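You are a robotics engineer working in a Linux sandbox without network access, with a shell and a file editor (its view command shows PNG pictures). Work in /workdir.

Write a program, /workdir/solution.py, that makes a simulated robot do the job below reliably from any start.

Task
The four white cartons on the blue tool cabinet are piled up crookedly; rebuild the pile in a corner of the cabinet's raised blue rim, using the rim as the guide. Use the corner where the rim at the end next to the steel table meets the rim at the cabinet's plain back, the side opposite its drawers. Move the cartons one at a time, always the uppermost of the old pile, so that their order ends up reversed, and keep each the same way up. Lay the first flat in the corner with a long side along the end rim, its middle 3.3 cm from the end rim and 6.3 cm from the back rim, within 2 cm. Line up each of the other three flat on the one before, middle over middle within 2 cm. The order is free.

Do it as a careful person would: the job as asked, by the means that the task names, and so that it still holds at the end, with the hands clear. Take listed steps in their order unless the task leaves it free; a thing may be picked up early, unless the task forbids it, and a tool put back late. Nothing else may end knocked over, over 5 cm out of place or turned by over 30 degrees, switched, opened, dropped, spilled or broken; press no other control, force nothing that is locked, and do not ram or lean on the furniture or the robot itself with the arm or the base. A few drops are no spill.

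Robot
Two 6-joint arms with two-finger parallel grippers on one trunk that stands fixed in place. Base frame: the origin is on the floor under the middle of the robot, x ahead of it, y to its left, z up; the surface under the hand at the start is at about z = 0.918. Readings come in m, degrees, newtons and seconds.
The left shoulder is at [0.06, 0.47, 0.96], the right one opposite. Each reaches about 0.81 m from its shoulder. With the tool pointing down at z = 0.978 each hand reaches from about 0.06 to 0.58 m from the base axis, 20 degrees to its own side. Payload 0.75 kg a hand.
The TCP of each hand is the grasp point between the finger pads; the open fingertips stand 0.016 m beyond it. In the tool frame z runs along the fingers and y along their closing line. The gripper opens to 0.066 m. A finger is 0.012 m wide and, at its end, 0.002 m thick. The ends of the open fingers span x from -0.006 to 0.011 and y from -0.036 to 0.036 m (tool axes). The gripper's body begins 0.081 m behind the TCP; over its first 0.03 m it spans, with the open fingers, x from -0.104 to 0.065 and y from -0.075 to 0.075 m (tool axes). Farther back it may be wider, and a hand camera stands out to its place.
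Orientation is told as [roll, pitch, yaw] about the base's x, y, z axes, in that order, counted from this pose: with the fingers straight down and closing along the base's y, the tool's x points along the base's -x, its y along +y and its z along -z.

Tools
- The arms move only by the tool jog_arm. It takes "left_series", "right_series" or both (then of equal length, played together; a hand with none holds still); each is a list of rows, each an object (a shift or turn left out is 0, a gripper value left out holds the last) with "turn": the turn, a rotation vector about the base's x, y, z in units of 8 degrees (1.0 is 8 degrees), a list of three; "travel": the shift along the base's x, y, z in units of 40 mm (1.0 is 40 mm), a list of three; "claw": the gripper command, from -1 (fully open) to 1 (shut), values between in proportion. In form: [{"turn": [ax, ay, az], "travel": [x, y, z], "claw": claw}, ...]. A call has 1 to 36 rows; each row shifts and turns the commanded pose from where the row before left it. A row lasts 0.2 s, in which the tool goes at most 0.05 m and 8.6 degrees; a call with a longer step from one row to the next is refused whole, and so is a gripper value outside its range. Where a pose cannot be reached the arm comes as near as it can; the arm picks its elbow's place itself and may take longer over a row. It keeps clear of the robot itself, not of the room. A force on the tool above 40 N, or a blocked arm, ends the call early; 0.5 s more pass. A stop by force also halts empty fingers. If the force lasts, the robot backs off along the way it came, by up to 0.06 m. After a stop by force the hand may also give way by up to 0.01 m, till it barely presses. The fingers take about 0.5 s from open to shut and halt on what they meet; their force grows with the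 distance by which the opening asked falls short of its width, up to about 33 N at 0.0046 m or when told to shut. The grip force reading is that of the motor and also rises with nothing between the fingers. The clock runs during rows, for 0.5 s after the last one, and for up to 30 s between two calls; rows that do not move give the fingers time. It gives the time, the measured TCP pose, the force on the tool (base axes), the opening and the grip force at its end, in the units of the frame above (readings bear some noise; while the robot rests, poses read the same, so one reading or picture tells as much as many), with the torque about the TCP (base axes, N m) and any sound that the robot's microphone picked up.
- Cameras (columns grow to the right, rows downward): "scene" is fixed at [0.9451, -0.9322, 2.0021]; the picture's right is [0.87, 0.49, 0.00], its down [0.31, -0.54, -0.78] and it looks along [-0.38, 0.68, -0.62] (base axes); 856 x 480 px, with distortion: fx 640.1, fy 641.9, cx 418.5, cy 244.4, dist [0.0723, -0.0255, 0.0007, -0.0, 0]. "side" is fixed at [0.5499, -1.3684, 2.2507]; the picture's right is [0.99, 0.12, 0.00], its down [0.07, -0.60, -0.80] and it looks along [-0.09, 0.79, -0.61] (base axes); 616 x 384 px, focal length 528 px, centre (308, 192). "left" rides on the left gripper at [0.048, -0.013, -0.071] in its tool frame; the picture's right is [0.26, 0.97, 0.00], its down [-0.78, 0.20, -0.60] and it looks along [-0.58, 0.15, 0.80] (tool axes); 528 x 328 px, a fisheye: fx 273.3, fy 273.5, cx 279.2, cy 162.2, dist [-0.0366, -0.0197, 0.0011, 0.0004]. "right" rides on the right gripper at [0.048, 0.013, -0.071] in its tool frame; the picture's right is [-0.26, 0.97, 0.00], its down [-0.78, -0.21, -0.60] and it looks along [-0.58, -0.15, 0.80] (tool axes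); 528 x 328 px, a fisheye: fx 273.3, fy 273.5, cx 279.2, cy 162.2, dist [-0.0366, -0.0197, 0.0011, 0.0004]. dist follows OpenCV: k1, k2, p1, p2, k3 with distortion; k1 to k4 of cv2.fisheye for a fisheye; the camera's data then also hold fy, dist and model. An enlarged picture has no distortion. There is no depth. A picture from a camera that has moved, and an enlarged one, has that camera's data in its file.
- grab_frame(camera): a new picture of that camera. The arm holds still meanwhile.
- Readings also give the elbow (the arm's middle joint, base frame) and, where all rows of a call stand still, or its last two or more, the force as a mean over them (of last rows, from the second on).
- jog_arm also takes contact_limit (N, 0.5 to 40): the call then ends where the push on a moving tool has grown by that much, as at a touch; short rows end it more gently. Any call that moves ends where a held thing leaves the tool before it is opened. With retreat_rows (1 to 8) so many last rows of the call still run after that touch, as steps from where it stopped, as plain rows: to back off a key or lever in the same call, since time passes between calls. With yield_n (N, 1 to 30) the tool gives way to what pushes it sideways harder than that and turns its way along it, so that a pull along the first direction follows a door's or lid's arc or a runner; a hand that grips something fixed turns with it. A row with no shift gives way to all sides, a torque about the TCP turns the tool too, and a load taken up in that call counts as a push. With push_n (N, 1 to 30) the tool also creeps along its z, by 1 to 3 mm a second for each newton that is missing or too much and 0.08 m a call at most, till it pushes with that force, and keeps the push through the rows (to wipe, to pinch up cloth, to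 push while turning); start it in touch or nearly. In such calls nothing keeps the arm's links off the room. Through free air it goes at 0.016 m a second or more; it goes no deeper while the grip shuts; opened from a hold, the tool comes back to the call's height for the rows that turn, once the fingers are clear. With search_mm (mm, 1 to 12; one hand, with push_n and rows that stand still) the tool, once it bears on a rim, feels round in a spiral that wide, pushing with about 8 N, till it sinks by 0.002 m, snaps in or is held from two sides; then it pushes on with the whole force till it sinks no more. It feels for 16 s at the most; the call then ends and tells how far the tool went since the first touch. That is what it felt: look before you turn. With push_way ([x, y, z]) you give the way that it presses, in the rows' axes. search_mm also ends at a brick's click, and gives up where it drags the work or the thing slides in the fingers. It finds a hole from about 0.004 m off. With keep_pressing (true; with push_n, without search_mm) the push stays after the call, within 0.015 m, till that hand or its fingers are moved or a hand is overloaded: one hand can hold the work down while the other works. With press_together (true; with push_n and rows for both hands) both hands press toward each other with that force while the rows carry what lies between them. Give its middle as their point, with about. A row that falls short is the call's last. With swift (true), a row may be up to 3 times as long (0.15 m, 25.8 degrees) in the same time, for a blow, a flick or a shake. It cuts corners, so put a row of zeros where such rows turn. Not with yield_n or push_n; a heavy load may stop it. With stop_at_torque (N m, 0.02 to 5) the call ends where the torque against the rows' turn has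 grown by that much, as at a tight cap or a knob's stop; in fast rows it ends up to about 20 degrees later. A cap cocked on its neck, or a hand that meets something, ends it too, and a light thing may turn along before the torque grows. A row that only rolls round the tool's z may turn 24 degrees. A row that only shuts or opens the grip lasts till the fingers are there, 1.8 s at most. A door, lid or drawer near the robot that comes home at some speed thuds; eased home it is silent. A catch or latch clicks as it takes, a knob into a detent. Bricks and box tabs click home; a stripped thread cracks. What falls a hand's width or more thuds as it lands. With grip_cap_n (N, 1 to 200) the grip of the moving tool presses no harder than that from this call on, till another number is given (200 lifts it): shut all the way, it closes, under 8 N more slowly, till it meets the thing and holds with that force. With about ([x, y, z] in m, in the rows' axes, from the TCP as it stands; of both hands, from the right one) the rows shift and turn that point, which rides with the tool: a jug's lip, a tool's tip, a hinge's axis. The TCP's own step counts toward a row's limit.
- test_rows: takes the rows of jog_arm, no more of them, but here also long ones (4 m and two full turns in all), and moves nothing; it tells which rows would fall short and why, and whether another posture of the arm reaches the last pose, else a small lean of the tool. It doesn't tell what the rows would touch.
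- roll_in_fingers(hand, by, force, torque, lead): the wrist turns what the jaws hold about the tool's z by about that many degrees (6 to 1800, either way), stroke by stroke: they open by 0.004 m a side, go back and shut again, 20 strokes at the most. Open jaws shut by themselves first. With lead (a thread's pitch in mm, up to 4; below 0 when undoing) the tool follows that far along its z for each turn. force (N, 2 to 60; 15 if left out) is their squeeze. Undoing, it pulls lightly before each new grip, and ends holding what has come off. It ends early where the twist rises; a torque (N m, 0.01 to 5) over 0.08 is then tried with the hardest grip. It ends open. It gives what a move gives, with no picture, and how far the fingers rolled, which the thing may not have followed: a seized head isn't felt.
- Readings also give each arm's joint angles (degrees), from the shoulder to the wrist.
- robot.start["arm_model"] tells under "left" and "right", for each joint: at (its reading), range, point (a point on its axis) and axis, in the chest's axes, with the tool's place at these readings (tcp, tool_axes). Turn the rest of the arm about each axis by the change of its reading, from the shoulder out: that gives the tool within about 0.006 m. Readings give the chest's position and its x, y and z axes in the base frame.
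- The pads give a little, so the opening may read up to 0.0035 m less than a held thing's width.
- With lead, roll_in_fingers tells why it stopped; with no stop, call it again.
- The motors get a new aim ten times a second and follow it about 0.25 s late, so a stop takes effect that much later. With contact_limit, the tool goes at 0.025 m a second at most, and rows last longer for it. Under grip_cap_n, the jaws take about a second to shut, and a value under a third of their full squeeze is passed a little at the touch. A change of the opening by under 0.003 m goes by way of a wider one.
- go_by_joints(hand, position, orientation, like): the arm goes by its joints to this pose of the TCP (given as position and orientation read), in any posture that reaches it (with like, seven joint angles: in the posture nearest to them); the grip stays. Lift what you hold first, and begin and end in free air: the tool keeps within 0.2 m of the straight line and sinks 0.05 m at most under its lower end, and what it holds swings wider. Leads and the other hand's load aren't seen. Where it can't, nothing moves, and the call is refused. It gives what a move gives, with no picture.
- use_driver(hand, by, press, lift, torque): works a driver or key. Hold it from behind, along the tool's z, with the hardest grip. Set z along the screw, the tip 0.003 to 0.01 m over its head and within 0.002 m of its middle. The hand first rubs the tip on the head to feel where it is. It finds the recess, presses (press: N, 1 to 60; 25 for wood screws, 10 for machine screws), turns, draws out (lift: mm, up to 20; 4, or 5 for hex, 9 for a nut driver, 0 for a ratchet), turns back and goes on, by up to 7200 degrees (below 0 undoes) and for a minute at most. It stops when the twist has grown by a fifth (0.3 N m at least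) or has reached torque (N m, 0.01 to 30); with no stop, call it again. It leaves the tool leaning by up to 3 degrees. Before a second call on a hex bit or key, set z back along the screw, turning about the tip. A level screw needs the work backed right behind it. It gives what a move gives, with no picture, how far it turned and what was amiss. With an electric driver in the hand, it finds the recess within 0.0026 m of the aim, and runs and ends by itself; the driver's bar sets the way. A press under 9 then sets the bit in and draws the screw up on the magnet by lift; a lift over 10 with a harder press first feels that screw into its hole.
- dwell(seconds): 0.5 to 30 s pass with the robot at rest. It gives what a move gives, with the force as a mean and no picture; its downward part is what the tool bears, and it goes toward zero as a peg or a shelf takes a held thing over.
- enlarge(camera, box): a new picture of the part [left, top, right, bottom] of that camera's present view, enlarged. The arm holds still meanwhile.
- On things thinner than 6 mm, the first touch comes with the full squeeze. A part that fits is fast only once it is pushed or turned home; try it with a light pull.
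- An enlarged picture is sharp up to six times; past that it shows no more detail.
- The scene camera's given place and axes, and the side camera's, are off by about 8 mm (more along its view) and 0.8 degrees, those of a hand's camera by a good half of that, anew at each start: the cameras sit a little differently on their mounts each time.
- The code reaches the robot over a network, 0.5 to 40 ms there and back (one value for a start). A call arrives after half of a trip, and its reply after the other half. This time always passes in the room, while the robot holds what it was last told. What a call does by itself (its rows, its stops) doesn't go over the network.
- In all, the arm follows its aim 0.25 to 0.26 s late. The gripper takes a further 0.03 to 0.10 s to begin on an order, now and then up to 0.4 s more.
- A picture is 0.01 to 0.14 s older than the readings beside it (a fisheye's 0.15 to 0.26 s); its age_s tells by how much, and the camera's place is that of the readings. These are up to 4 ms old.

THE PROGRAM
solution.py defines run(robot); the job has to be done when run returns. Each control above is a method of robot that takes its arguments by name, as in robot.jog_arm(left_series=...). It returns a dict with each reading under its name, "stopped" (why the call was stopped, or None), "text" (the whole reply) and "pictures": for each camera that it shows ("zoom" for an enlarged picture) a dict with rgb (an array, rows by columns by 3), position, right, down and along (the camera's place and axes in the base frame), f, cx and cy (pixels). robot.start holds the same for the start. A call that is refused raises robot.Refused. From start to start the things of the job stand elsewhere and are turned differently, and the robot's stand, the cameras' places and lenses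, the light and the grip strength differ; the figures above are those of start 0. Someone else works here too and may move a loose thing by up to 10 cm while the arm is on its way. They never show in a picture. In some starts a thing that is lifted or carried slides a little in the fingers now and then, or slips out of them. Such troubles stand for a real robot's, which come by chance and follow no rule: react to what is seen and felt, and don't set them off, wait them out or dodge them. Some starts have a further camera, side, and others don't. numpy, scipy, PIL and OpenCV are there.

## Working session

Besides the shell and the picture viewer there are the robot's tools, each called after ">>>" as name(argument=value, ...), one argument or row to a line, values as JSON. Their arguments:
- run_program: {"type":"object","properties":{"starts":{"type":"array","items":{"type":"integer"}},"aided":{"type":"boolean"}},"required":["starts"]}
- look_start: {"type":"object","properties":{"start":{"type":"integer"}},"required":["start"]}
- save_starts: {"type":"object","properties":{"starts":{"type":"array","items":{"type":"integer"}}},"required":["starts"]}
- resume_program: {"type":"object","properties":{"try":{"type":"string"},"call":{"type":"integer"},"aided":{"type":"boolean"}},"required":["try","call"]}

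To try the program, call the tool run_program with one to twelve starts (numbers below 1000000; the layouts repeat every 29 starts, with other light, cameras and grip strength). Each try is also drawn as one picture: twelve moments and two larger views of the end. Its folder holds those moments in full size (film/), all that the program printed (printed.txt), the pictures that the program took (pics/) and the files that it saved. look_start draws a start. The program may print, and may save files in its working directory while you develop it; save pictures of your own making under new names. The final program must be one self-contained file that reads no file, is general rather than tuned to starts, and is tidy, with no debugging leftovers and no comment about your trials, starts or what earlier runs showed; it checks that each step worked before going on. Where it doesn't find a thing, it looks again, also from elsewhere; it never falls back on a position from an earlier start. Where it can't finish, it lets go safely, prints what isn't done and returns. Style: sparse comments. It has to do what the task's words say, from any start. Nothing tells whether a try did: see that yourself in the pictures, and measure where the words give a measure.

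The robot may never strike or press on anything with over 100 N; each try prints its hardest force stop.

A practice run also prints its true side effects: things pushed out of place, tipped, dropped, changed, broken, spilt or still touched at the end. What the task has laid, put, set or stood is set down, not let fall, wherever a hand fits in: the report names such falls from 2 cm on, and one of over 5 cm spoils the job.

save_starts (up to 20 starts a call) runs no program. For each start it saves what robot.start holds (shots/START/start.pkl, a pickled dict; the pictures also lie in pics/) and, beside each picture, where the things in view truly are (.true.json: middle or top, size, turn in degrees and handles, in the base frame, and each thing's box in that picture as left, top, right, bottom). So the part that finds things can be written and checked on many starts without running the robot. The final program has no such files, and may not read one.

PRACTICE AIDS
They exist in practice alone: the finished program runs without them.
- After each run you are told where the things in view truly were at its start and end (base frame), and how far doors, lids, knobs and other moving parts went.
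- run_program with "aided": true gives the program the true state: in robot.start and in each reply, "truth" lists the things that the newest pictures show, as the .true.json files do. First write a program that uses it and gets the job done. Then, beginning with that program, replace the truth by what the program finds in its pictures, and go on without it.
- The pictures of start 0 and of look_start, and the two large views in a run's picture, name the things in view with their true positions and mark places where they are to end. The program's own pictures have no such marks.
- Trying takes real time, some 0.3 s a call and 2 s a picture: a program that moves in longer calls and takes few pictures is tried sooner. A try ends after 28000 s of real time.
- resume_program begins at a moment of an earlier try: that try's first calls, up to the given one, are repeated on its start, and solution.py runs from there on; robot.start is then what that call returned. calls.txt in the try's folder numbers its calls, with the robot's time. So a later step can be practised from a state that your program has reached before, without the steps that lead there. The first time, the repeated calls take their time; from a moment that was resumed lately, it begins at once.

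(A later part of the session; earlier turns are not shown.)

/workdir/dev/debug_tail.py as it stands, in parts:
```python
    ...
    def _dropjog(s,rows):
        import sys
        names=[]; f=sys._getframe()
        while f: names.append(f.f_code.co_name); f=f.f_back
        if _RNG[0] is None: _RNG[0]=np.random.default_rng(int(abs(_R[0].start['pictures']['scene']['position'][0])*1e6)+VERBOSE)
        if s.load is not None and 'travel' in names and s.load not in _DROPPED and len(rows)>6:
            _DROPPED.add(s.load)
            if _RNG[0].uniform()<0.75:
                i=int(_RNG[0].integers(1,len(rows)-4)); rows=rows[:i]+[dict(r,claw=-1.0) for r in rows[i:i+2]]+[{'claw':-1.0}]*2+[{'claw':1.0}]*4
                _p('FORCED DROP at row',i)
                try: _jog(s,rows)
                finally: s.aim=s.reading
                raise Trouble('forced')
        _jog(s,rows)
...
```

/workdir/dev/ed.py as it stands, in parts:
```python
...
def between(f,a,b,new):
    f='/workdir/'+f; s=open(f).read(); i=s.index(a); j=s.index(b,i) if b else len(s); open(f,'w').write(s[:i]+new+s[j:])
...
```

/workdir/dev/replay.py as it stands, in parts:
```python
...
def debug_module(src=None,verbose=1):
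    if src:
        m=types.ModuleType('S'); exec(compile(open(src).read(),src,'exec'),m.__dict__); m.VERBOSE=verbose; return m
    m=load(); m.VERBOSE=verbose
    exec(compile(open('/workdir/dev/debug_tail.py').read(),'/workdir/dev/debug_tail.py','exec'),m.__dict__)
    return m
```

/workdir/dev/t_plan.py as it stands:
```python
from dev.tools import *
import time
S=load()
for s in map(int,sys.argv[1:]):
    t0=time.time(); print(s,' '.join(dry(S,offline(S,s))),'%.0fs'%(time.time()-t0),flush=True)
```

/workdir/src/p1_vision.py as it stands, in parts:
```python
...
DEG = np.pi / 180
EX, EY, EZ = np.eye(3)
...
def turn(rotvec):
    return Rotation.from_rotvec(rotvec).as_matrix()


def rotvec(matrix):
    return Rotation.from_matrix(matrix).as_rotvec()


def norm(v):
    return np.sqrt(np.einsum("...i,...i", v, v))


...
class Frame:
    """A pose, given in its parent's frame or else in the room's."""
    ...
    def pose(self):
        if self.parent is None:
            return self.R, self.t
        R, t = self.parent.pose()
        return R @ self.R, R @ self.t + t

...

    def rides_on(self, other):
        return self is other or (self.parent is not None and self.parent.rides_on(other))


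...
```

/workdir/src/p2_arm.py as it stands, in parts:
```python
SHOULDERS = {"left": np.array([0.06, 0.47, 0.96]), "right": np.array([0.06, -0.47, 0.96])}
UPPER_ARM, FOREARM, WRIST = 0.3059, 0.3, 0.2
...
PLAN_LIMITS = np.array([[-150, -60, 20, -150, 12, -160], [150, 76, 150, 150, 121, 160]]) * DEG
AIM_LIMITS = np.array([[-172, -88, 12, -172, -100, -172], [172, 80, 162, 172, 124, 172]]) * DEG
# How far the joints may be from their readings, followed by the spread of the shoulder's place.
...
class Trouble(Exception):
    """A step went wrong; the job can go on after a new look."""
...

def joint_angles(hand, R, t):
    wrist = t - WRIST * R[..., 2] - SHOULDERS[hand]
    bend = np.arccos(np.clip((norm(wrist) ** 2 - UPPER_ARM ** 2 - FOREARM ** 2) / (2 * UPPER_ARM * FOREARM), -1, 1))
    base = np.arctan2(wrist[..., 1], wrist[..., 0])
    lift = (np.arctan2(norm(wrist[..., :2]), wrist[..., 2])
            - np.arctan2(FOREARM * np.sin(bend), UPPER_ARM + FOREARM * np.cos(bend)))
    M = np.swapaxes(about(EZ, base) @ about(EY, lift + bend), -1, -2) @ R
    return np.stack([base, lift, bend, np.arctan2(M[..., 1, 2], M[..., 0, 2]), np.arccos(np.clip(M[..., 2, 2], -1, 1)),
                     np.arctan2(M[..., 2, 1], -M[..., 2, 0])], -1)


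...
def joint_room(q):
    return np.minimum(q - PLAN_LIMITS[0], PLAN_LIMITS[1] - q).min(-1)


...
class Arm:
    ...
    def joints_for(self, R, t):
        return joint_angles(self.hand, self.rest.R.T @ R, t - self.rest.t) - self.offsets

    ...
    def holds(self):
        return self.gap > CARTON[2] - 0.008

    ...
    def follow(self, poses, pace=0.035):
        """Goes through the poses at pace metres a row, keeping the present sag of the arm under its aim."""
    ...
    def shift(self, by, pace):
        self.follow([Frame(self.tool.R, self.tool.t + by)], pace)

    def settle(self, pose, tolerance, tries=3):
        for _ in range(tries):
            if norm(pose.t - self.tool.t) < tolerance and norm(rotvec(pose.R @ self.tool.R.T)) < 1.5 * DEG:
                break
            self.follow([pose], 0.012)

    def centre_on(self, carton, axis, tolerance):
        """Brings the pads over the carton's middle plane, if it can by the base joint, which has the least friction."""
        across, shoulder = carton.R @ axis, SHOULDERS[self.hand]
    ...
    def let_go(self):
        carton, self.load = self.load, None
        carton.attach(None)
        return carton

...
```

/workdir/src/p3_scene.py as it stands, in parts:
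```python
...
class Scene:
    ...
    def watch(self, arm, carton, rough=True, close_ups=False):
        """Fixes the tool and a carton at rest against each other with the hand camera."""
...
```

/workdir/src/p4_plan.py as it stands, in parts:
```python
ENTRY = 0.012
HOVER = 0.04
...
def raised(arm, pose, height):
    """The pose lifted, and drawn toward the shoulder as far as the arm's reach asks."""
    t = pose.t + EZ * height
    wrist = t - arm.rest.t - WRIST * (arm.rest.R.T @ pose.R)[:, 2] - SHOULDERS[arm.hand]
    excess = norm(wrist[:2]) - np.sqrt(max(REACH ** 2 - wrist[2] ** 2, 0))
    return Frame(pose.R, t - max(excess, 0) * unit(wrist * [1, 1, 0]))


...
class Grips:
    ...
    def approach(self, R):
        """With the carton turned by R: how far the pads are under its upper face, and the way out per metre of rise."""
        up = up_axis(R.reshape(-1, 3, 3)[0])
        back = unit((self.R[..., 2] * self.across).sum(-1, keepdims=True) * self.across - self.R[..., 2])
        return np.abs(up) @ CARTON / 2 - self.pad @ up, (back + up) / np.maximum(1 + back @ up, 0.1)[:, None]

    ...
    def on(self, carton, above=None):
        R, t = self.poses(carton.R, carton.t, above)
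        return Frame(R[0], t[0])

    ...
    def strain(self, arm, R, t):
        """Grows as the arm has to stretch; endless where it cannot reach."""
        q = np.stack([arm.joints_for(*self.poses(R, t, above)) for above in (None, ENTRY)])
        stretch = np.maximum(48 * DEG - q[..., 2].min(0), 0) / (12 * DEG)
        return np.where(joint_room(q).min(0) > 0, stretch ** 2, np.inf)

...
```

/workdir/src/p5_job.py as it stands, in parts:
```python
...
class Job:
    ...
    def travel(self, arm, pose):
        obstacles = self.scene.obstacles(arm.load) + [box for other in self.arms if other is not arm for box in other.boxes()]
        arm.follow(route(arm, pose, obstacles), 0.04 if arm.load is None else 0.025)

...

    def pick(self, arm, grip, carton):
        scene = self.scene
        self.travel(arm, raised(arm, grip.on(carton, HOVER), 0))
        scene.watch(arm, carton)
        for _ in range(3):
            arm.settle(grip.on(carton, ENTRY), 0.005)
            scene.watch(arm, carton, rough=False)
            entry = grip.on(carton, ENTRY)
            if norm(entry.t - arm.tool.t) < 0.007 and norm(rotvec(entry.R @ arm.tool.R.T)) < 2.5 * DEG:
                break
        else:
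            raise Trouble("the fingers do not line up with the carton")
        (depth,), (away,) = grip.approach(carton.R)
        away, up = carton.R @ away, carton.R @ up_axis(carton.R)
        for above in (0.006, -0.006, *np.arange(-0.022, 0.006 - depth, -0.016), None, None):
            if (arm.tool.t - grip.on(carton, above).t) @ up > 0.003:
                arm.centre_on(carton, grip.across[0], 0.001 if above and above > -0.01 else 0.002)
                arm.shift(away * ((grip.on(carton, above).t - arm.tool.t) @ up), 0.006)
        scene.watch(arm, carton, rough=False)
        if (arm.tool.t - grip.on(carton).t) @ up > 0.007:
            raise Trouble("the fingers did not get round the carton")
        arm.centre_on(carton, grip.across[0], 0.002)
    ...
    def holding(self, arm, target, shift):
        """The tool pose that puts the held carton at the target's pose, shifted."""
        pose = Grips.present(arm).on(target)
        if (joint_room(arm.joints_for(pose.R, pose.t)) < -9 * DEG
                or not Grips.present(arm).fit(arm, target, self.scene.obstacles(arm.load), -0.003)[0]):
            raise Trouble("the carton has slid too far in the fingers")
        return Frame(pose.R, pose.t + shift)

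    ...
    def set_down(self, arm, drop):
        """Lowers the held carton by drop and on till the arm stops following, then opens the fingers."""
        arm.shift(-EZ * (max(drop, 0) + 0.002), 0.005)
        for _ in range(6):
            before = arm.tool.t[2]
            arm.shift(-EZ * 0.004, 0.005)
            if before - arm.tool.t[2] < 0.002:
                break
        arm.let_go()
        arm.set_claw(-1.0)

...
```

```bash
cd /workdir && cp -r src src_v3 && grep -h "!!" runs/011*/dbg.txt | cut -c1-260 | head -5; cat > dev/_e.py <<'E'
from dev.ed import *
sub(A,'''def joint_angles(hand, R, t):
    wrist = t - WRIST * R[..., 2] - SHOULDERS[hand]
    bend = np.arccos(np.clip((norm(wrist) ** 2 - UPPER_ARM ** 2 - FOREARM ** 2) / (2 * UPPER_ARM * FOREARM), -1, 1))
''','''def joint_angles(hand, R, t, least_bend=0.0):
    wrist = t - WRIST * R[..., 2] - SHOULDERS[hand]
    cosine = (norm(wrist) ** 2 - UPPER_ARM ** 2 - FOREARM ** 2) / (2 * UPPER_ARM * FOREARM)
    bend = np.arccos(np.clip(cosine, -1, np.cos(least_bend)))
''')
sub(A,"self.rest.R.T @ R, t - self.rest.t) - self.offsets","self.rest.R.T @ R, t - self.rest.t, AIM_LIMITS[0, 2]) - self.offsets")
sub(A,"[[-172, -88, 12, -172","[[-172, -88, 14, -172")
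sub(A,'''        for _ in range(tries):
            if norm(pose.t - self.tool.t) < tolerance and norm(rotvec(pose.R @ self.tool.R.T)) < 1.5 * DEG:
                break
            self.follow([pose], 0.012)
''','''        for _ in range(tries):
            if self.is_at(pose, tolerance, 1.5):
                break
            self.follow([pose], 0.012)
            if not self.is_at(pose, 0.025, 6):
                raise Trouble(f"the {self.hand} arm does not get where it is sent")
''')
sub(A,'''    def settle(self''','''    def is_at(self, pose, metres, degrees):
        return norm(pose.t - self.tool.t) < metres and norm(rotvec(pose.R @ self.tool.R.T)) < degrees * DEG

    def settle(self''')
sub(P,'''        stretch = np.maximum(48 * DEG - q[..., 2].min(0), 0) / (12 * DEG)
        return np.where(joint_room(q).min(0) > 0, stretch ** 2, np.inf)''','''        bend = q[..., 2].min(0) / DEG
        cost = (np.maximum(48 - bend, 0) / 12) ** 2 + (np.maximum(36 - bend, 0) / 4) ** 2
        return np.where(joint_room(q).min(0) > 0, cost, np.inf)''')
between(J,"    def pick(self","        (depth,), (away,) = grip.approach(carton.R)\n        away, up",'''    def line_up(self, arm, grip, carton):
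        """Brings the open fingers just over the carton, which has to be where the plan took it to be."""
        planned = Frame(carton.R, carton.t)
        self.travel(arm, raised(arm, grip.on(carton, HOVER), 0))
        for looks in range(4):
            if looks:
                arm.settle(grip.on(carton, ENTRY), 0.005)
            self.scene.watch(arm, carton, rough=not looks, close_ups=not looks)
            if not carton.is_at(planned, 0.012, 10):
                raise Trouble("a carton has moved")
            if looks and arm.tool.is_at(grip.on(carton, ENTRY), 0.007, 2.5):
                return
        raise Trouble("the fingers do not line up with the carton")

    def pick(self, arm, grip, carton):
        scene = self.scene
        self.line_up(arm, grip, carton)
''')
sub(A,'''    def is_at(self, pose, metres, degrees):
        return norm(pose.t - self.tool.t) < metres and norm(rotvec(pose.R @ self.tool.R.T)) < degrees * DEG

''','')
sub(A,"self.is_at(","self.tool.is_at(",0)
sub(V,'''    def rides_on(self''','''    def is_at(self, other, metres, degrees):
        return norm(other.t - self.t) < metres and norm(rotvec(other.R @ self.R.T)) < degrees * DEG

    def rides_on(self''')
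sub(J,"< -9 * DEG","< -5 * DEG")
between(J,"        arm.shift(-EZ * (max(drop","        arm.let_go()\n        arm.set_claw",'''        bottom = arm.tool.t[2] - drop
        try:
            arm.shift(-EZ * (max(drop, 0) + 0.002), 0.005)
            for _ in range(6):
                before = arm.tool.t[2]
                arm.shift(-EZ * 0.004, 0.005)
                if before - arm.tool.t[2] < 0.002:
                    break
        except Trouble:
            if not arm.holds() or arm.tool.t[2] > bottom + 0.006:
                raise
''')
sub('dev/debug_tail.py','''                i=int(_RNG[0].integers(1,len(rows)-4)); rows=''','''                i=int(_RNG[0].integers(1,len(rows)-4))
                for r in rows[:i+1:-1]: s.aim=Frame(turn(-np.array(r['turn'])*8*DEG)@s.aim.R,s.aim.t-np.array(r['travel'])*0.04)
                rows=''')
sub('dev/debug_tail.py','''                try: _jog(s,rows)
                finally: s.aim=s.reading
''','''                _jog(s,rows)
''')
E
./py dev/_e.py && ./build && ./py dev/t_plan.py $(seq 0 28)
```

```text
[ 93 136.1] !! jog_arm stopped in row 12 (left hand): the held thing left the tool; the commanded pose is now the measured one | time_s: 136.1 / left_position: [0.4553, -0.0283, 1.0221] / left_orientation: [0.0, -49.1, -11.1] / left_contact_force: [13.5, -23.5
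[ 20  36.0] !! jog_arm stopped in row 8 (left hand): the held thing left the tool; the commanded pose is now the measured one | time_s: 36.0 / left_position: [0.4804, 0.1642, 1.0821] / left_orientation: [-1.0, -48.5, -5.7] / left_contact_force: [3.3, -3.4, 2.9
[ 69 111.9] !! jog_arm stopped in row 11 (right hand): the held thing left the tool; the commanded pose is now the measured one | time_s: 111.9 / left_position: [0.1349, 0.3647, 1.1661] / left_orientation: [-2.1, -0.5, 1.5] / left_contact_force: [0.9, -0.4, 0.
[133 200.7] !! jog_arm stopped in row 13 (right hand): the held thing left the tool; the commanded pose is now the measured one | time_s: 200.7 / left_position: [0.1269, 0.3724, 1.1765] / left_orientation: [-2.5, 3.6, -0.9] / left_contact_force: [0.4, -1.0, 1.
1663 solution.py
0 L25/0/0/15(77,51); L30/0/0/21(87,50); L35/0/0/21(100,47); L45/0/0/21(110,48); 1s
1 L50/0/0/15(72,38); L45/0/-5/21(69,40); L50/10/-5/21(90,40); L20/0/0/21(55,72)>U R45/0/0/21(43,70); 2s
2 L45/10/-5/15(68,36); L50/10/-5/21(65,36); L55/10/-5/21(91,35); L20/0/0/21(50,52)>U R45/10/0/21(38,65); 5s
3 R35/0/0/15(52,94); R20/0/0/21(52,83); R25/0/0/21(49,80); R10/0/0/15(46,62); 2s
4 L35/0/0/21(46,48)>U R30/0/0/15(44,88); L40/0/0/21(51,49)>U R35/0/0/21(49,88); L30/0/0/21(55,52)>U R40/0/0/21(46,87); L25/0/0/21(50,47)>U R40/0/0/21(45,82); 3s
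5 R50/0/0/15(44,89); R35/0/0/21(51,79); R35/10/5/21(40,80); R25/-30/5/21(39,62); 3s
6 L50/0/0/15(81,38); R50/10/0/21(41,83); L50/10/-5/21(102,40); R50/0/5/21(37,78); 2s
7 L35/0/0/15(45,73); L35/0/0/21(47,70); L25/0/0/21(47,58); L25/0/0/21(51,50); 0s
8 R55/0/5/15(40,107); R40/0/0/21(49,94); R60/-10/5/21(34,103); R40/0/0/21(46,84); 4s
9 L50/0/0/15(47,38); L50/0/-5/21(44,44); L50/10/-5/21(72,40); L35/0/0/21(44,79)>U R45/0/0/21(43,70); 3s
10 R55/0/5/15(39,107); R40/0/0/21(43,94); L40/0/0/21(49,58)>U R40/0/0/21(46,89); R45/0/0/21(46,87); 4s
11 L40/0/0/15(48,60); L45/0/0/21(46,59); L35/0/0/21(62,47); L25/-10/0/21(45,56)>U L45/0/0/21(76,48); 2s
12 L40/0/0/15(50,75); L40/0/0/21(50,72); L30/0/0/21(53,61); L25/0/0/21(48,50); 0s
13 L45/0/0/15(70,42); L45/10/0/21(66,39); L45/0/-5/21(87,41); L15/0/0/21(55,60)>U R40/0/0/21(46,72); 2s
14 L25/0/0/15(80,51); L30/0/0/21(90,50); L35/0/0/21(102,47); L45/0/0/21(113,48); 0s
15 L20/0/0/15(50,89); L15/0/0/21(53,82); L15/0/0/21(59,77); L15/0/0/21(64,70); 1s
16 L50/10/0/15(45,40); R55/10/0/21(35,85); L50/10/-5/21(69,40); L40/0/0/21(45,81)>U R45/0/0/21(43,70); 3s
17 L35/0/0/15(49,73); L35/0/0/21(47,70); L20/0/0/21(49,54); L15/-10/-5/21(47,46); 1s
18 R55/10/5/15(37,118); R45/0/0/21(45,107); L45/0/0/21(44,72)>U R15/0/0/21(57,65); R45/0/0/21(41,97); 2s
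19 R55/10/5/15(39,107); R40/0/0/21(46,94); R60/-10/5/21(31,103); R40/0/0/21(43,84); 4s
20 R45/10/0/15(42,88); R35/0/0/21(52,79); R35/0/5/21(40,79); R20/-20/5/21(36,60); 3s
21 L35/0/0/15(51,57); L35/0/0/21(51,53); L35/0/0/21(68,47); L45/0/0/21(76,48); 0s
22 L35/0/0/15(52,57); L35/0/0/21(50,53); L35/0/0/21(70,47); L45/0/0/21(75,48); 0s
23 L45/0/0/15(48,57); L45/0/0/21(43,53); L45/0/0/21(65,48); L45/0/0/21(62,41); 0s
24 L45/0/0/15(80,42); L45/10/0/21(79,39); L45/0/-5/21(96,41); L15/0/0/21(67,60)>U R40/0/0/21(46,72); 2s
25 L30/0/0/21(54,56)>U R30/0/0/15(47,92); L25/0/0/21(50,52)>U R30/0/0/21(48,88); L25/0/0/21(65,52)>U R30/0/0/21(48,84); L25/0/0/21(65,52)>U R30/0/0/21(48,78); 6s
26 L60/40/-5/15(32,62)>U R20/0/0/15(49,96); R55/10/0/21(37,112); L55/20/0/21(39,51)>U R20/0/0/21(49,87); R50/20/5/21(33,105); 3s
27 R60/20/5/15(35,106); R45/10/0/21(40,92); L45/0/0/21(42,81)>U R40/0/0/21(42,84); R50/10/0/21(40,86); 3s
28 L35/0/0/21(48,90)>U R20/0/0/15(52,60); R55/20/0/21(36,102); L25/0/0/21(54,82)>U R20/0/0/21(53,77); L25/0/0/21(54,52)>U R30/0/0/21(48,78); 7s
```

```bash
cd /workdir && ./build 2
```

```text
1784 solution.py
```

>>> run_program(
  starts=[55,66,68,70,72,73,75,76,77,80,81,83],
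  aided=true,
)

```text
start 55: the program ran to its end; ended at 272 s after 206 calls; force stops 0; side effects: none; picture: runs/013_start55/film.png
truly, at the start (base frame, m): white carton middle [0.613, -0.01, 1.03], turned -95.0 degrees; tool cabinet top top [0.5, 0.13, 0.89], turned 90.0 degrees; white carton middle [0.603, -0.005, 0.99], turned -74.0 degrees; white carton middle [0.614, -0.01, 0.95], turned -108.0 degrees; white carton middle [0.608, -0.01, 0.91], turned -90.0 degrees
truly, at the end (base frame, m): white carton middle [0.341, -0.169, 0.91], turned -90.0 degrees; tool cabinet top top [0.5, 0.13, 0.89], turned 90.0 degrees; white carton middle [0.343, -0.169, 0.95], turned -89.0 degrees; white carton middle [0.34, -0.17, 0.99], turned 91.0 degrees; white carton middle [0.344, -0.166, 1.03], turned -89.0 degrees; spray cleaner middle [0.34, -0.52, 1.053], turned 90.0 degrees; drain jug middle [0.49, -0.51, 0.99], turned 90.0 degrees
truly, parts that move: spray cleaner trigger turns from 0 (shut) to 20 (open) degrees: -0 at the start, -0 to -0 on the way, -0 at the end; top tool cabinet drawer slides from 0 (shut) to 375 (open) mm: 0 at the start, 0 to 0 on the way, 0 at the end; second tool cabinet drawer slides from 0 (shut) to 375 (open) mm: 0 at the start, 0 to 0 on the way, 0 at the end; third tool cabinet drawer slides from 0 (shut) to 375 (open) mm: 0 at the start, 0 to 0 on the way, 0 at the end; fourth tool cabinet drawer slides from 0 (shut) to 375 (open) mm: 0 at the start, 0 to 0 on the way, 0 at the end
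Done: the four cartons are piled in the corner.

start 66: the program ran to its end; ended at 193 s after 158 calls; force stops 0; side effects: none; picture: runs/013_start66/film.png
truly, at the start (base frame, m): white carton middle [0.394, 0.04, 1.03], turned -95.0 degrees; tool cabinet top top [0.5, 0.18, 0.89], turned 90.0 degrees; white carton middle [0.384, 0.045, 0.99], turned -74.0 degrees; white carton middle [0.395, 0.04, 0.95], turned -108.0 degrees; white carton middle [0.389, 0.04, 0.91], turned -90.0 degrees; spray cleaner trigger middle [0.34, -0.507, 1.143], turned to -0.0 degrees (shut 0.0, open 20.0); spray cleaner middle [0.34, -0.47, 1.053], turned 90.0 degrees; drain jug middle [0.49, -0.46, 0.99], turned 90.0 degrees; ink pad middle [0.335, -0.7, 0.926], turned 90.0 degrees; sponge middle [0.495, -0.625, 0.934]; rubber stamp middle [0.34, -0.83, 0.957], turned 90.0 degrees; batch record pad middle [0.485, -0.78, 0.921], turned 90.0 degrees
truly, at the end (base frame, m): white carton middle [0.343, -0.122, 0.91], turned -90.0 degrees; tool cabinet top top [0.5, 0.18, 0.89], turned 90.0 degrees; white carton middle [0.343, -0.121, 0.95], turned -89.0 degrees; white carton middle [0.347, -0.127, 0.99], turned -90.0 degrees; white carton middle [0.349, -0.131, 1.03], turned -91.0 degrees; spray cleaner trigger middle [0.34, -0.507, 1.143], turned to -0.0 degrees (shut 0.0, open 20.0); spray cleaner middle [0.34, -0.47, 1.053], turned 90.0 degrees; drain jug middle [0.49, -0.46, 0.99], turned 90.0 degrees
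truly, parts that move: spray cleaner trigger turns from 0 (shut) to 20 (open) degrees: -0 at the start, -0 to -0 on the way, -0 at the end; top tool cabinet drawer slides from 0 (shut) to 375 (open) mm: 0 at the start, 0 to 0 on the way, 0 at the end; second tool cabinet drawer slides from 0 (shut) to 375 (open) mm: 0 at the start, 0 to 0 on the way, 0 at the end; third tool cabinet drawer slides from 0 (shut) to 375 (open) mm: 0 at the start, 0 to 0 on the way, 0 at the end
Done: the four cartons are piled in the corner.

start 68: the program ran to its end; ended at 347 s after 255 calls; force stops 0; side effects: none; picture: runs/013_start68/film.png
truly, at the start (base frame, m): white carton middle [0.495, -0.001, 1.03], turned -95.0 degrees; tool cabinet top top [0.5, 0.18, 0.89], turned 90.0 degrees; white carton middle [0.485, 0.004, 0.99], turned -74.0 degrees; white carton middle [0.496, -0.001, 0.95], turned -108.0 degrees; white carton middle [0.49, -0.001, 0.91], turned -90.0 degrees; spray cleaner middle [0.34, -0.47, 1.053], turned 90.0 degrees; spray cleaner trigger middle [0.34, -0.507, 1.143], turned to -0.0 degrees (shut 0.0, open 20.0)
truly, at the end (base frame, m): white carton middle [0.344, -0.116, 0.91], turned -89.0 degrees; tool cabinet top top [0.5, 0.18, 0.89], turned 90.0 degrees; white carton middle [0.349, -0.119, 0.95], turned -88.0 degrees; white carton middle [0.346, -0.12, 0.99], turned 91.0 degrees; white carton middle [0.343, -0.121, 1.03], turned -91.0 degrees; spray cleaner trigger middle [0.34, -0.507, 1.143], turned to -0.0 degrees (shut 0.0, open 20.0); spray cleaner middle [0.34, -0.47, 1.053], turned 90.0 degrees; drain jug middle [0.49, -0.46, 0.99], turned 90.0 degrees
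truly, parts that move: spray cleaner trigger turns from 0 (shut) to 20 (open) degrees: -0 at the start, -0 to -0 on the way, -0 at the end; top tool cabinet drawer slides from 0 (shut) to 375 (open) mm: 0 at the start, 0 to 0 on the way, 0 at the end; second tool cabinet drawer slides from 0 (shut) to 375 (open) mm: 0 at the start, 0 to 0 on the way, 0 at the end; third tool cabinet drawer slides from 0 (shut) to 375 (open) mm: 0 at the start, 0 to 0 on the way, 0 at the end
Looking again, since the right arm was stopped in row 8 (right hand): the held thing left the tool; the commanded pose is now the measured one.
Looking again, since the right arm was stopped in row 14 (right hand): the held thing left the tool; the commanded pose is now the measured one.
Done: the four cartons are piled in the corner.

start 70: the program ran to its end; ended at 194 s after 163 calls; force stops 0; side effects: none; picture: runs/013_start70/film.png
truly, at the start (base frame, m): white carton middle [0.606, 0.19, 1.03], turned -95.0 degrees; tool cabinet top top [0.5, 0.33, 0.89], turned 90.0 degrees; white carton middle [0.596, 0.195, 0.99], turned -74.0 degrees; white carton middle [0.607, 0.19, 0.95], turned -108.0 degrees; white carton middle [0.601, 0.19, 0.91], turned -90.0 degrees; spray cleaner trigger middle [0.34, -0.357, 1.143], turned to -0.0 degrees (shut 0.0, open 20.0); spray cleaner middle [0.34, -0.32, 1.053], turned 90.0 degrees; ink pad middle [0.335, -0.55, 0.926], turned 90.0 degrees; drain jug middle [0.49, -0.31, 0.99], turned 90.0 degrees; sponge middle [0.495, -0.475, 0.934]; rubber stamp middle [0.34, -0.68, 0.957], turned 90.0 degrees; batch record pad middle [0.485, -0.63, 0.921], turned 90.0 degrees; stop gate middle [0.572, -0.706, 0.981],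 turned to 0.0 degrees (shut 0.0, open 90.0)
truly, at the end (base frame, m): white carton middle [0.347, 0.029, 0.91], turned -90.0 degrees; tool cabinet top top [0.5, 0.33, 0.89], turned 90.0 degrees; white carton middle [0.344, 0.027, 0.95], turned -91.0 degrees; white carton middle [0.348, 0.028, 0.99], turned -90.0 degrees; white carton middle [0.347, 0.031, 1.03], turned -90.0 degrees; spray cleaner trigger middle [0.34, -0.357, 1.143], turned to -0.0 degrees (shut 0.0, open 20.0); spray cleaner middle [0.34, -0.32, 1.053], turned 90.0 degrees; ink pad middle [0.335, -0.55, 0.926], turned 90.0 degrees; drain jug middle [0.49, -0.31, 0.99], turned 90.0 degrees; rubber stamp middle [0.34, -0.68, 0.957], turned 90.0 degrees; sponge middle [0.495, -0.475, 0.934]
truly, parts that move: spray cleaner trigger turns from 0 (shut) to 20 (open) degrees: -0 at the start, -0 to -0 on the way, -0 at the end; stop gate turns from 0 (shut) to 90 (open) degrees: 0 at the start, 0 to 0 on the way, 0 at the end; top tool cabinet drawer slides from 0 (shut) to 375 (open) mm: 0 at the start, 0 to 0 on the way, 0 at the end; second tool cabinet drawer slides from 0 (shut) to 375 (open) mm: 0 at the start, 0 to 0 on the way, 0 at the end; third tool cabinet drawer slides from 0 (shut) to 375 (open) mm: 0 at the start, 0 to 0 on the way, 0 at the end; fourth tool cabinet drawer slides from 0 (shut) to 375 (open) mm: 0 at the start, 0 to 0 on the way, 0 at the end
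Done: the four cartons are piled in the corner.

start 72: the program ran to its end; ended at 285 s after 238 calls; force stops 0; side effects: none; picture: runs/013_start72/film.png
truly, at the start (base frame, m): white carton middle [0.495, 0.325, 1.03], turned -95.0 degrees; tool cabinet top top [0.5, 0.28, 0.89], turned 90.0 degrees; white carton middle [0.485, 0.33, 0.99], turned -74.0 degrees; white carton middle [0.496, 0.325, 0.95], turned -108.0 degrees; white carton middle [0.49, 0.325, 0.91], turned -90.0 degrees; spray cleaner trigger middle [0.34, -0.407, 1.143], turned to -0.0 degrees (shut 0.0, open 20.0); spray cleaner middle [0.34, -0.37, 1.053], turned 90.0 degrees; drain jug middle [0.49, -0.36, 0.99], turned 90.0 degrees; ink pad middle [0.335, -0.6, 0.926], turned 90.0 degrees; sponge middle [0.495, -0.525, 0.934]; rubber stamp middle [0.34, -0.73, 0.957], turned 90.0 degrees; batch record pad middle [0.485, -0.68, 0.921], turned 90.0 degrees; stop gate middle [0.572, -0.756, 0.981], turned to 0.0 degrees (shut 0.0, open 90.0)
truly, at the end (base frame, m): white carton middle [0.343, -0.022, 0.91], turned -90.0 degrees; tool cabinet top top [0.5, 0.28, 0.89], turned 90.0 degrees; white carton middle [0.342, -0.017, 0.95], turned -90.0 degrees; white carton middle [0.344, -0.017, 0.99], turned -90.0 degrees; white carton middle [0.351, -0.026, 1.03], turned -90.0 degrees; spray cleaner trigger middle [0.34, -0.407, 1.143], turned to -0.0 degrees (shut 0.0, open 20.0); spray cleaner middle [0.34, -0.37, 1.053], turned 90.0 degrees; ink pad middle [0.335, -0.6, 0.926], turned 90.0 degrees; drain jug middle [0.49, -0.36, 0.99], turned 90.0 degrees
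truly, parts that move: spray cleaner trigger turns from 0 (shut) to 20 (open) degrees: -0 at the start, -0 to -0 on the way, -0 at the end; stop gate turns from 0 (shut) to 90 (open) degrees: 0 at the start, 0 to 0 on the way, 0 at the end; top tool cabinet drawer slides from 0 (shut) to 375 (open) mm: 0 at the start, 0 to 0 on the way, 0 at the end; second tool cabinet drawer slides from 0 (shut) to 375 (open) mm: 0 at the start, 0 to 0 on the way, 0 at the end; third tool cabinet drawer slides from 0 (shut) to 375 (open) mm: 0 at the start, 0 to 0 on the way, 0 at the end; fourth tool cabinet drawer slides from 0 (shut) to 375 (open) mm: 0 at the start, 0 to 0 on the way, 0 at the end
Done: the four cartons are piled in the corner.

start 73: the program ran to its end; ended at 215 s after 165 calls; force stops 0; side effects: none; picture: runs/013_start73/film.png
truly, at the start (base frame, m): white carton middle [0.569, 0.29, 1.03], turned -95.0 degrees; tool cabinet top top [0.5, 0.43, 0.89], turned 90.0 degrees; white carton middle [0.559, 0.295, 0.99], turned -74.0 degrees; white carton middle [0.57, 0.29, 0.95], turned -108.0 degrees; white carton middle [0.564, 0.29, 0.91], turned -90.0 degrees; spray cleaner trigger middle [0.34, -0.257, 1.143], turned to -0.0 degrees (shut 0.0, open 20.0); ink pad middle [0.335, -0.45, 0.926], turned 90.0 degrees; rubber stamp middle [0.34, -0.58, 0.957], turned 90.0 degrees; spray cleaner middle [0.34, -0.22, 1.053], turned 90.0 degrees; batch record pad middle [0.485, -0.53, 0.921], turned 90.0 degrees; sponge middle [0.495, -0.375, 0.934]; stop gate middle [0.572, -0.606, 0.981], turned to 0.0 degrees (shut 0.0, open 90.0); drain jug middle [0.49, -0.21, 0.99], turned 90.0 degrees
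truly, at the end (base frame, m): white carton middle [0.348, 0.122, 0.916], turned 89.0 degrees; tool cabinet top top [0.5, 0.43, 0.89], turned 90.0 degrees; white carton middle [0.347, 0.125, 0.956], turned -89.0 degrees; white carton middle [0.349, 0.125, 0.997], turned -88.0 degrees; white carton middle [0.348, 0.128, 1.037], turned -89.0 degrees; spray cleaner trigger middle [0.34, -0.257, 1.143], turned to -0.0 degrees (shut 0.0, open 20.0); spray cleaner middle [0.34, -0.22, 1.053], turned 90.0 degrees; ink pad middle [0.335, -0.45, 0.926], turned 90.0 degrees; rubber stamp middle [0.34, -0.58, 0.957], turned 90.0 degrees; drain jug middle [0.49, -0.21, 0.99], turned 90.0 degrees; sponge middle [0.495, -0.375, 0.934]
truly, parts that move: spray cleaner trigger turns from 0 (shut) to 20 (open) degrees: -0 at the start, -0 to -0 on the way, -0 at the end; stop gate turns from 0 (shut) to 90 (open) degrees: 0 at the start, 0 to 0 on the way, 0 at the end; top tool cabinet drawer slides from 0 (shut) to 375 (open) mm: 0 at the start, 0 to 0 on the way, 0 at the end; second tool cabinet drawer slides from 0 (shut) to 375 (open) mm: 0 at the start, 0 to 0 on the way, 0 at the end; third tool cabinet drawer slides from 0 (shut) to 375 (open) mm: 0 at the start, 0 to 0 on the way, 0 at the end; fourth tool cabinet drawer slides from 0 (shut) to 375 (open) mm: 0 at the start, 0 to 0 on the way, 0 at the end
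Done: the four cartons are piled in the corner.

start 75: the program ran to its end; ended at 186 s after 158 calls; force stops 0; side effects: none; picture: runs/013_start75/film.png
truly, at the start (base frame, m): white carton middle [0.495, 0.087, 1.03], turned -95.0 degrees; tool cabinet top top [0.5, 0.33, 0.89], turned 90.0 degrees; white carton middle [0.485, 0.092, 0.99], turned -74.0 degrees; white carton middle [0.496, 0.087, 0.95], turned -108.0 degrees; white carton middle [0.49, 0.087, 0.91], turned -90.0 degrees; spray cleaner trigger middle [0.34, -0.357, 1.143], turned to -0.0 degrees (shut 0.0, open 20.0); spray cleaner middle [0.34, -0.32, 1.053], turned 90.0 degrees; ink pad middle [0.335, -0.55, 0.926], turned 90.0 degrees; sponge middle [0.495, -0.475, 0.934]; drain jug middle [0.49, -0.31, 0.99], turned 90.0 degrees; rubber stamp middle [0.34, -0.68, 0.957], turned 90.0 degrees; batch record pad middle [0.485, -0.63, 0.921], turned 90.0 degrees; stop gate middle [0.572, -0.706, 0.981], turned to 0.0 degrees (shut 0.0, open 90.0); inspection lamp switch middle [0.45, -0.812, 0.951], turned to 0.0 degrees (shut 0.0, open 90.0)
truly, at the end (base frame, m): white carton middle [0.343, 0.029, 0.91], turned -90.0 degrees; tool cabinet top top [0.5, 0.33, 0.89], turned 90.0 degrees; white carton middle [0.343, 0.03, 0.95], turned -90.0 degrees; white carton middle [0.342, 0.031, 0.99], turned -90.0 degrees; white carton middle [0.343, 0.031, 1.03], turned -90.0 degrees; spray cleaner trigger middle [0.34, -0.357, 1.143], turned to -0.0 degrees (shut 0.0, open 20.0); spray cleaner middle [0.34, -0.32, 1.053], turned 90.0 degrees; ink pad middle [0.335, -0.55, 0.926], turned 90.0 degrees; drain jug middle [0.49, -0.31, 0.99], turned 90.0 degrees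; rubber stamp middle [0.34, -0.68, 0.957], turned 90.0 degrees; sponge middle [0.495, -0.475, 0.934]
truly, parts that move: spray cleaner trigger turns from 0 (shut) to 20 (open) degrees: -0 at the start, -0 to -0 on the way, -0 at the end; stop gate turns from 0 (shut) to 90 (open) degrees: 0 at the start, 0 to 0 on the way, 0 at the end; inspection lamp switch turns from 0 (shut) to 90 (open) degrees: 0 at the start, 0 to 0 on the way, 0 at the end; top tool cabinet drawer slides from 0 (shut) to 375 (open) mm: 0 at the start, 0 to 0 on the way, 0 at the end; second tool cabinet drawer slides from 0 (shut) to 375 (open) mm: 0 at the start, 0 to 0 on the way, 0 at the end; third tool cabinet drawer slides from 0 (shut) to 375 (open) mm: 0 at the start, 0 to 0 on the way, 0 at the end
Done: the four cartons are piled in the corner.

start 76: the program ran to its end; ended at 246 s after 196 calls; force stops 0; side effects: none; picture: runs/013_start76/film.png
truly, at the start (base frame, m): white carton middle [0.528, -0.01, 1.03], turned -95.0 degrees; tool cabinet top top [0.5, 0.13, 0.89], turned 90.0 degrees; white carton middle [0.518, -0.005, 0.99], turned -74.0 degrees; white carton middle [0.529, -0.01, 0.95], turned -108.0 degrees; white carton middle [0.523, -0.01, 0.91], turned -90.0 degrees; spray cleaner middle [0.34, -0.52, 1.053], turned 90.0 degrees; spray cleaner trigger middle [0.34, -0.557, 1.143], turned to -0.0 degrees (shut 0.0, open 20.0); drain jug middle [0.49, -0.51, 0.99], turned 90.0 degrees
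truly, at the end (base frame, m): white carton middle [0.344, -0.168, 0.91], turned -89.0 degrees; tool cabinet top top [0.5, 0.13, 0.89], turned 90.0 degrees; white carton middle [0.346, -0.169, 0.95], turned -89.0 degrees; white carton middle [0.344, -0.17, 0.99], turned 91.0 degrees; white carton middle [0.346, -0.172, 1.03], turned -89.0 degrees; spray cleaner trigger middle [0.34, -0.557, 1.143], turned to -0.0 degrees (shut 0.0, open 20.0); spray cleaner middle [0.34, -0.52, 1.053], turned 90.0 degrees; drain jug middle [0.49, -0.51, 0.99], turned 90.0 degrees
truly, parts that move: spray cleaner trigger turns from 0 (shut) to 20 (open) degrees: -0 at the start, -0 to -0 on the way, -0 at the end; top tool cabinet drawer slides from 0 (shut) to 375 (open) mm: 0 at the start, 0 to 0 on the way, 0 at the end; second tool cabinet drawer slides from 0 (shut) to 375 (open) mm: 0 at the start, 0 to 0 on the way, 0 at the end; third tool cabinet drawer slides from 0 (shut) to 375 (open) mm: 0 at the start, 0 to 0 on the way, 0 at the end; fourth tool cabinet drawer slides from 0 (shut) to 375 (open) mm: 0 at the start, 0 to 0 on the way, 0 at the end
Done: the four cartons are piled in the corner.

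start 77: the program ran to its end; ended at 200 s after 169 calls; force stops 0; side effects: none; picture: runs/013_start77/film.png
truly, at the start (base frame, m): white carton middle [0.411, 0.04, 1.03], turned -95.0 degrees; tool cabinet top top [0.5, 0.18, 0.89], turned 90.0 degrees; white carton middle [0.401, 0.045, 0.99], turned -74.0 degrees; white carton middle [0.412, 0.04, 0.95], turned -108.0 degrees; white carton middle [0.406, 0.04, 0.91], turned -90.0 degrees; spray cleaner middle [0.34, -0.47, 1.053], turned 90.0 degrees; spray cleaner trigger middle [0.34, -0.507, 1.143], turned to -0.0 degrees (shut 0.0, open 20.0)
truly, at the end (base frame, m): white carton middle [0.343, -0.118, 0.91], turned -89.0 degrees; tool cabinet top top [0.5, 0.18, 0.89], turned 90.0 degrees; white carton middle [0.344, -0.121, 0.95], turned -88.0 degrees; white carton middle [0.344, -0.122, 0.99], turned -88.0 degrees; white carton middle [0.344, -0.121, 1.03], turned -89.0 degrees; spray cleaner trigger middle [0.34, -0.507, 1.143], turned to -0.0 degrees (shut 0.0, open 20.0); spray cleaner middle [0.34, -0.47, 1.053], turned 90.0 degrees; drain jug middle [0.49, -0.46, 0.99], turned 90.0 degrees
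truly, parts that move: spray cleaner trigger turns from 0 (shut) to 20 (open) degrees: -0 at the start, -0 to -0 on the way, -0 at the end; top tool cabinet drawer slides from 0 (shut) to 375 (open) mm: 0 at the start, 0 to 0 on the way, 0 at the end; second tool cabinet drawer slides from 0 (shut) to 375 (open) mm: 0 at the start, 0 to 0 on the way, 0 at the end; third tool cabinet drawer slides from 0 (shut) to 375 (open) mm: 0 at the start, 0 to 0 on the way, 0 at the end; fourth tool cabinet drawer slides from 0 (shut) to 375 (open) mm: 0 at the start, 0 to 0 on the way, 0 at the end
Done: the four cartons are piled in the corner.

start 80: the program ran to its end; ended at 250 s after 188 calls; force stops 0; side effects: none; picture: runs/013_start80/film.png
truly, at the start (base frame, m): white carton middle [0.495, 0.097, 1.03], turned -95.0 degrees; tool cabinet top top [0.5, 0.28, 0.89], turned 90.0 degrees; white carton middle [0.485, 0.102, 0.99], turned -74.0 degrees; white carton middle [0.496, 0.097, 0.95], turned -108.0 degrees; white carton middle [0.49, 0.097, 0.91], turned -90.0 degrees; spray cleaner trigger middle [0.34, -0.407, 1.143], turned to -0.0 degrees (shut 0.0, open 20.0); spray cleaner middle [0.34, -0.37, 1.053], turned 90.0 degrees; ink pad middle [0.335, -0.6, 0.926], turned 90.0 degrees; drain jug middle [0.49, -0.36, 0.99], turned 90.0 degrees; sponge middle [0.495, -0.525, 0.934]; rubber stamp middle [0.34, -0.73, 0.957], turned 90.0 degrees; batch record pad middle [0.485, -0.68, 0.921], turned 90.0 degrees; stop gate middle [0.572, -0.756, 0.981], turned to 0.0 degrees (shut 0.0, open 90.0)
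truly, at the end (base frame, m): white carton middle [0.345, -0.021, 0.91], turned -89.0 degrees; tool cabinet top top [0.5, 0.28, 0.89], turned 90.0 degrees; white carton middle [0.341, -0.017, 0.95], turned -91.0 degrees; white carton middle [0.348, -0.024, 0.99], turned -90.0 degrees; white carton middle [0.351, -0.029, 1.03], turned -90.0 degrees; spray cleaner trigger middle [0.34, -0.407, 1.143], turned to -0.0 degrees (shut 0.0, open 20.0); spray cleaner middle [0.34, -0.37, 1.053], turned 90.0 degrees; drain jug middle [0.49, -0.36, 0.99], turned 90.0 degrees; ink pad middle [0.335, -0.6, 0.926], turned 90.0 degrees
truly, parts that move: spray cleaner trigger turns from 0 (shut) to 20 (open) degrees: -0 at the start, -0 to -0 on the way, -0 at the end; stop gate turns from 0 (shut) to 90 (open) degrees: 0 at the start, 0 to 0 on the way, 0 at the end; top tool cabinet drawer slides from 0 (shut) to 375 (open) mm: 0 at the start, 0 to 0 on the way, 0 at the end; second tool cabinet drawer slides from 0 (shut) to 375 (open) mm: 0 at the start, 0 to 0 on the way, 0 at the end; third tool cabinet drawer slides from 0 (shut) to 375 (open) mm: 0 at the start, 0 to 0 on the way, 0 at the end; fourth tool cabinet drawer slides from 0 (shut) to 375 (open) mm: 0 at the start, 0 to 0 on the way, 0 at the end
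Looking again, since the left arm was stopped in row 10 (left hand): the held thing left the tool; the commanded pose is now the measured one.
Done: the four cartons are piled in the corner.

start 81: the program ran to its end; ended at 280 s after 193 calls; force stops 0; side effects: none; picture: runs/013_start81/film.png
truly, at the start (base frame, m): white carton middle [0.599, 0.14, 1.03], turned -95.0 degrees; tool cabinet top top [0.55, 0.28, 0.89], turned 90.0 degrees; white carton middle [0.589, 0.145, 0.99], turned -74.0 degrees; white carton middle [0.6, 0.14, 0.95], turned -108.0 degrees; white carton middle [0.594, 0.14, 0.91], turned -90.0 degrees; spray cleaner trigger middle [0.39, -0.407, 1.143], turned to -0.0 degrees (shut 0.0, open 20.0); spray cleaner middle [0.39, -0.37, 1.053], turned 90.0 degrees; ink pad middle [0.385, -0.6, 0.926], turned 90.0 degrees; drain jug middle [0.54, -0.36, 0.99], turned 90.0 degrees; sponge middle [0.545, -0.525, 0.934]; rubber stamp middle [0.39, -0.73, 0.957], turned 90.0 degrees; batch record pad middle [0.535, -0.68, 0.921], turned 90.0 degrees
truly, at the end (base frame, m): white carton middle [0.393, -0.019, 0.91], turned -91.0 degrees; tool cabinet top top [0.55, 0.28, 0.89], turned 90.0 degrees; white carton middle [0.395, -0.019, 0.95], turned -89.0 degrees; white carton middle [0.396, -0.02, 0.99], turned -90.0 degrees; white carton middle [0.395, -0.02, 1.03], turned -90.0 degrees; spray cleaner trigger middle [0.39, -0.407, 1.143], turned to -0.0 degrees (shut 0.0, open 20.0); spray cleaner middle [0.39, -0.37, 1.053], turned 90.0 degrees; ink pad middle [0.385, -0.6, 0.926], turned 90.0 degrees; drain jug middle [0.54, -0.36, 0.99], turned 90.0 degrees
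truly, parts that move: spray cleaner trigger turns from 0 (shut) to 20 (open) degrees: -0 at the start, -0 to -0 on the way, -0 at the end; top tool cabinet drawer slides from 0 (shut) to 375 (open) mm: 0 at the start, 0 to 0 on the way, 0 at the end; second tool cabinet drawer slides from 0 (shut) to 375 (open) mm: 0 at the start, 0 to 0 on the way, 0 at the end; third tool cabinet drawer slides from 0 (shut) to 375 (open) mm: 0 at the start, 0 to 0 on the way, 0 at the end; main switch turns from 0 (shut) to 90 (open) degrees: 90 at the start, 90 to 90 on the way, 90 at the end; fourth tool cabinet drawer slides from 0 (shut) to 375 (open) mm: 0 at the start, 0 to 0 on the way, 0 at the end
Looking again, since the left arm was stopped in row 14 (left hand): the held thing left the tool; the commanded pose is now the measured one.
Looking again, since a carton is not where it was.
Done: the four cartons are piled in the corner.

start 83: the program ran to its end; ended at 485 s after 409 calls; force stops 0; side effects: none; picture: runs/013_start83/film.png
truly, at the start (base frame, m): white carton middle [0.495, 0.123, 1.03], turned -95.0 degrees; tool cabinet top top [0.5, 0.18, 0.89], turned 90.0 degrees; white carton middle [0.485, 0.128, 0.99], turned -74.0 degrees; white carton middle [0.496, 0.123, 0.95], turned -108.0 degrees; white carton middle [0.49, 0.123, 0.91], turned -90.0 degrees; spray cleaner trigger middle [0.34, -0.507, 1.143], turned to -0.0 degrees (shut 0.0, open 20.0); spray cleaner middle [0.34, -0.47, 1.053], turned 90.0 degrees; drain jug middle [0.49, -0.46, 0.99], turned 90.0 degrees; ink pad middle [0.335, -0.7, 0.926], turned 90.0 degrees; sponge middle [0.495, -0.625, 0.934]; rubber stamp middle [0.34, -0.83, 0.957], turned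 90.0 degrees; batch record pad middle [0.485, -0.78, 0.921], turned 90.0 degrees
truly, at the end (base frame, m): white carton middle [0.345, -0.121, 0.91], turned -90.0 degrees; tool cabinet top top [0.5, 0.18, 0.89], turned 90.0 degrees; white carton middle [0.346, -0.122, 0.95], turned -89.0 degrees; white carton middle [0.345, -0.118, 0.99], turned -90.0 degrees; white carton middle [0.352, -0.125, 1.03], turned -89.0 degrees; spray cleaner trigger middle [0.34, -0.507, 1.143], turned to -0.0 degrees (shut 0.0, open 20.0); spray cleaner middle [0.34, -0.47, 1.053], turned 90.0 degrees; drain jug middle [0.49, -0.46, 0.99], turned 90.0 degrees
truly, parts that move: spray cleaner trigger turns from 0 (shut) to 20 (open) degrees: -0 at the start, -0 to -0 on the way, -0 at the end; top tool cabinet drawer slides from 0 (shut) to 375 (open) mm: 0 at the start, 0 to 0 on the way, 0 at the end; second tool cabinet drawer slides from 0 (shut) to 375 (open) mm: 0 at the start, 0 to 0 on the way, 0 at the end; third tool cabinet drawer slides from 0 (shut) to 375 (open) mm: 0 at the start, 0 to 0 on the way, 0 at the end; fourth tool cabinet drawer slides from 0 (shut) to 375 (open) mm: 0 at the start, 0 to 0 on the way, 0 at the end
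Done: the four cartons are piled in the corner.
```

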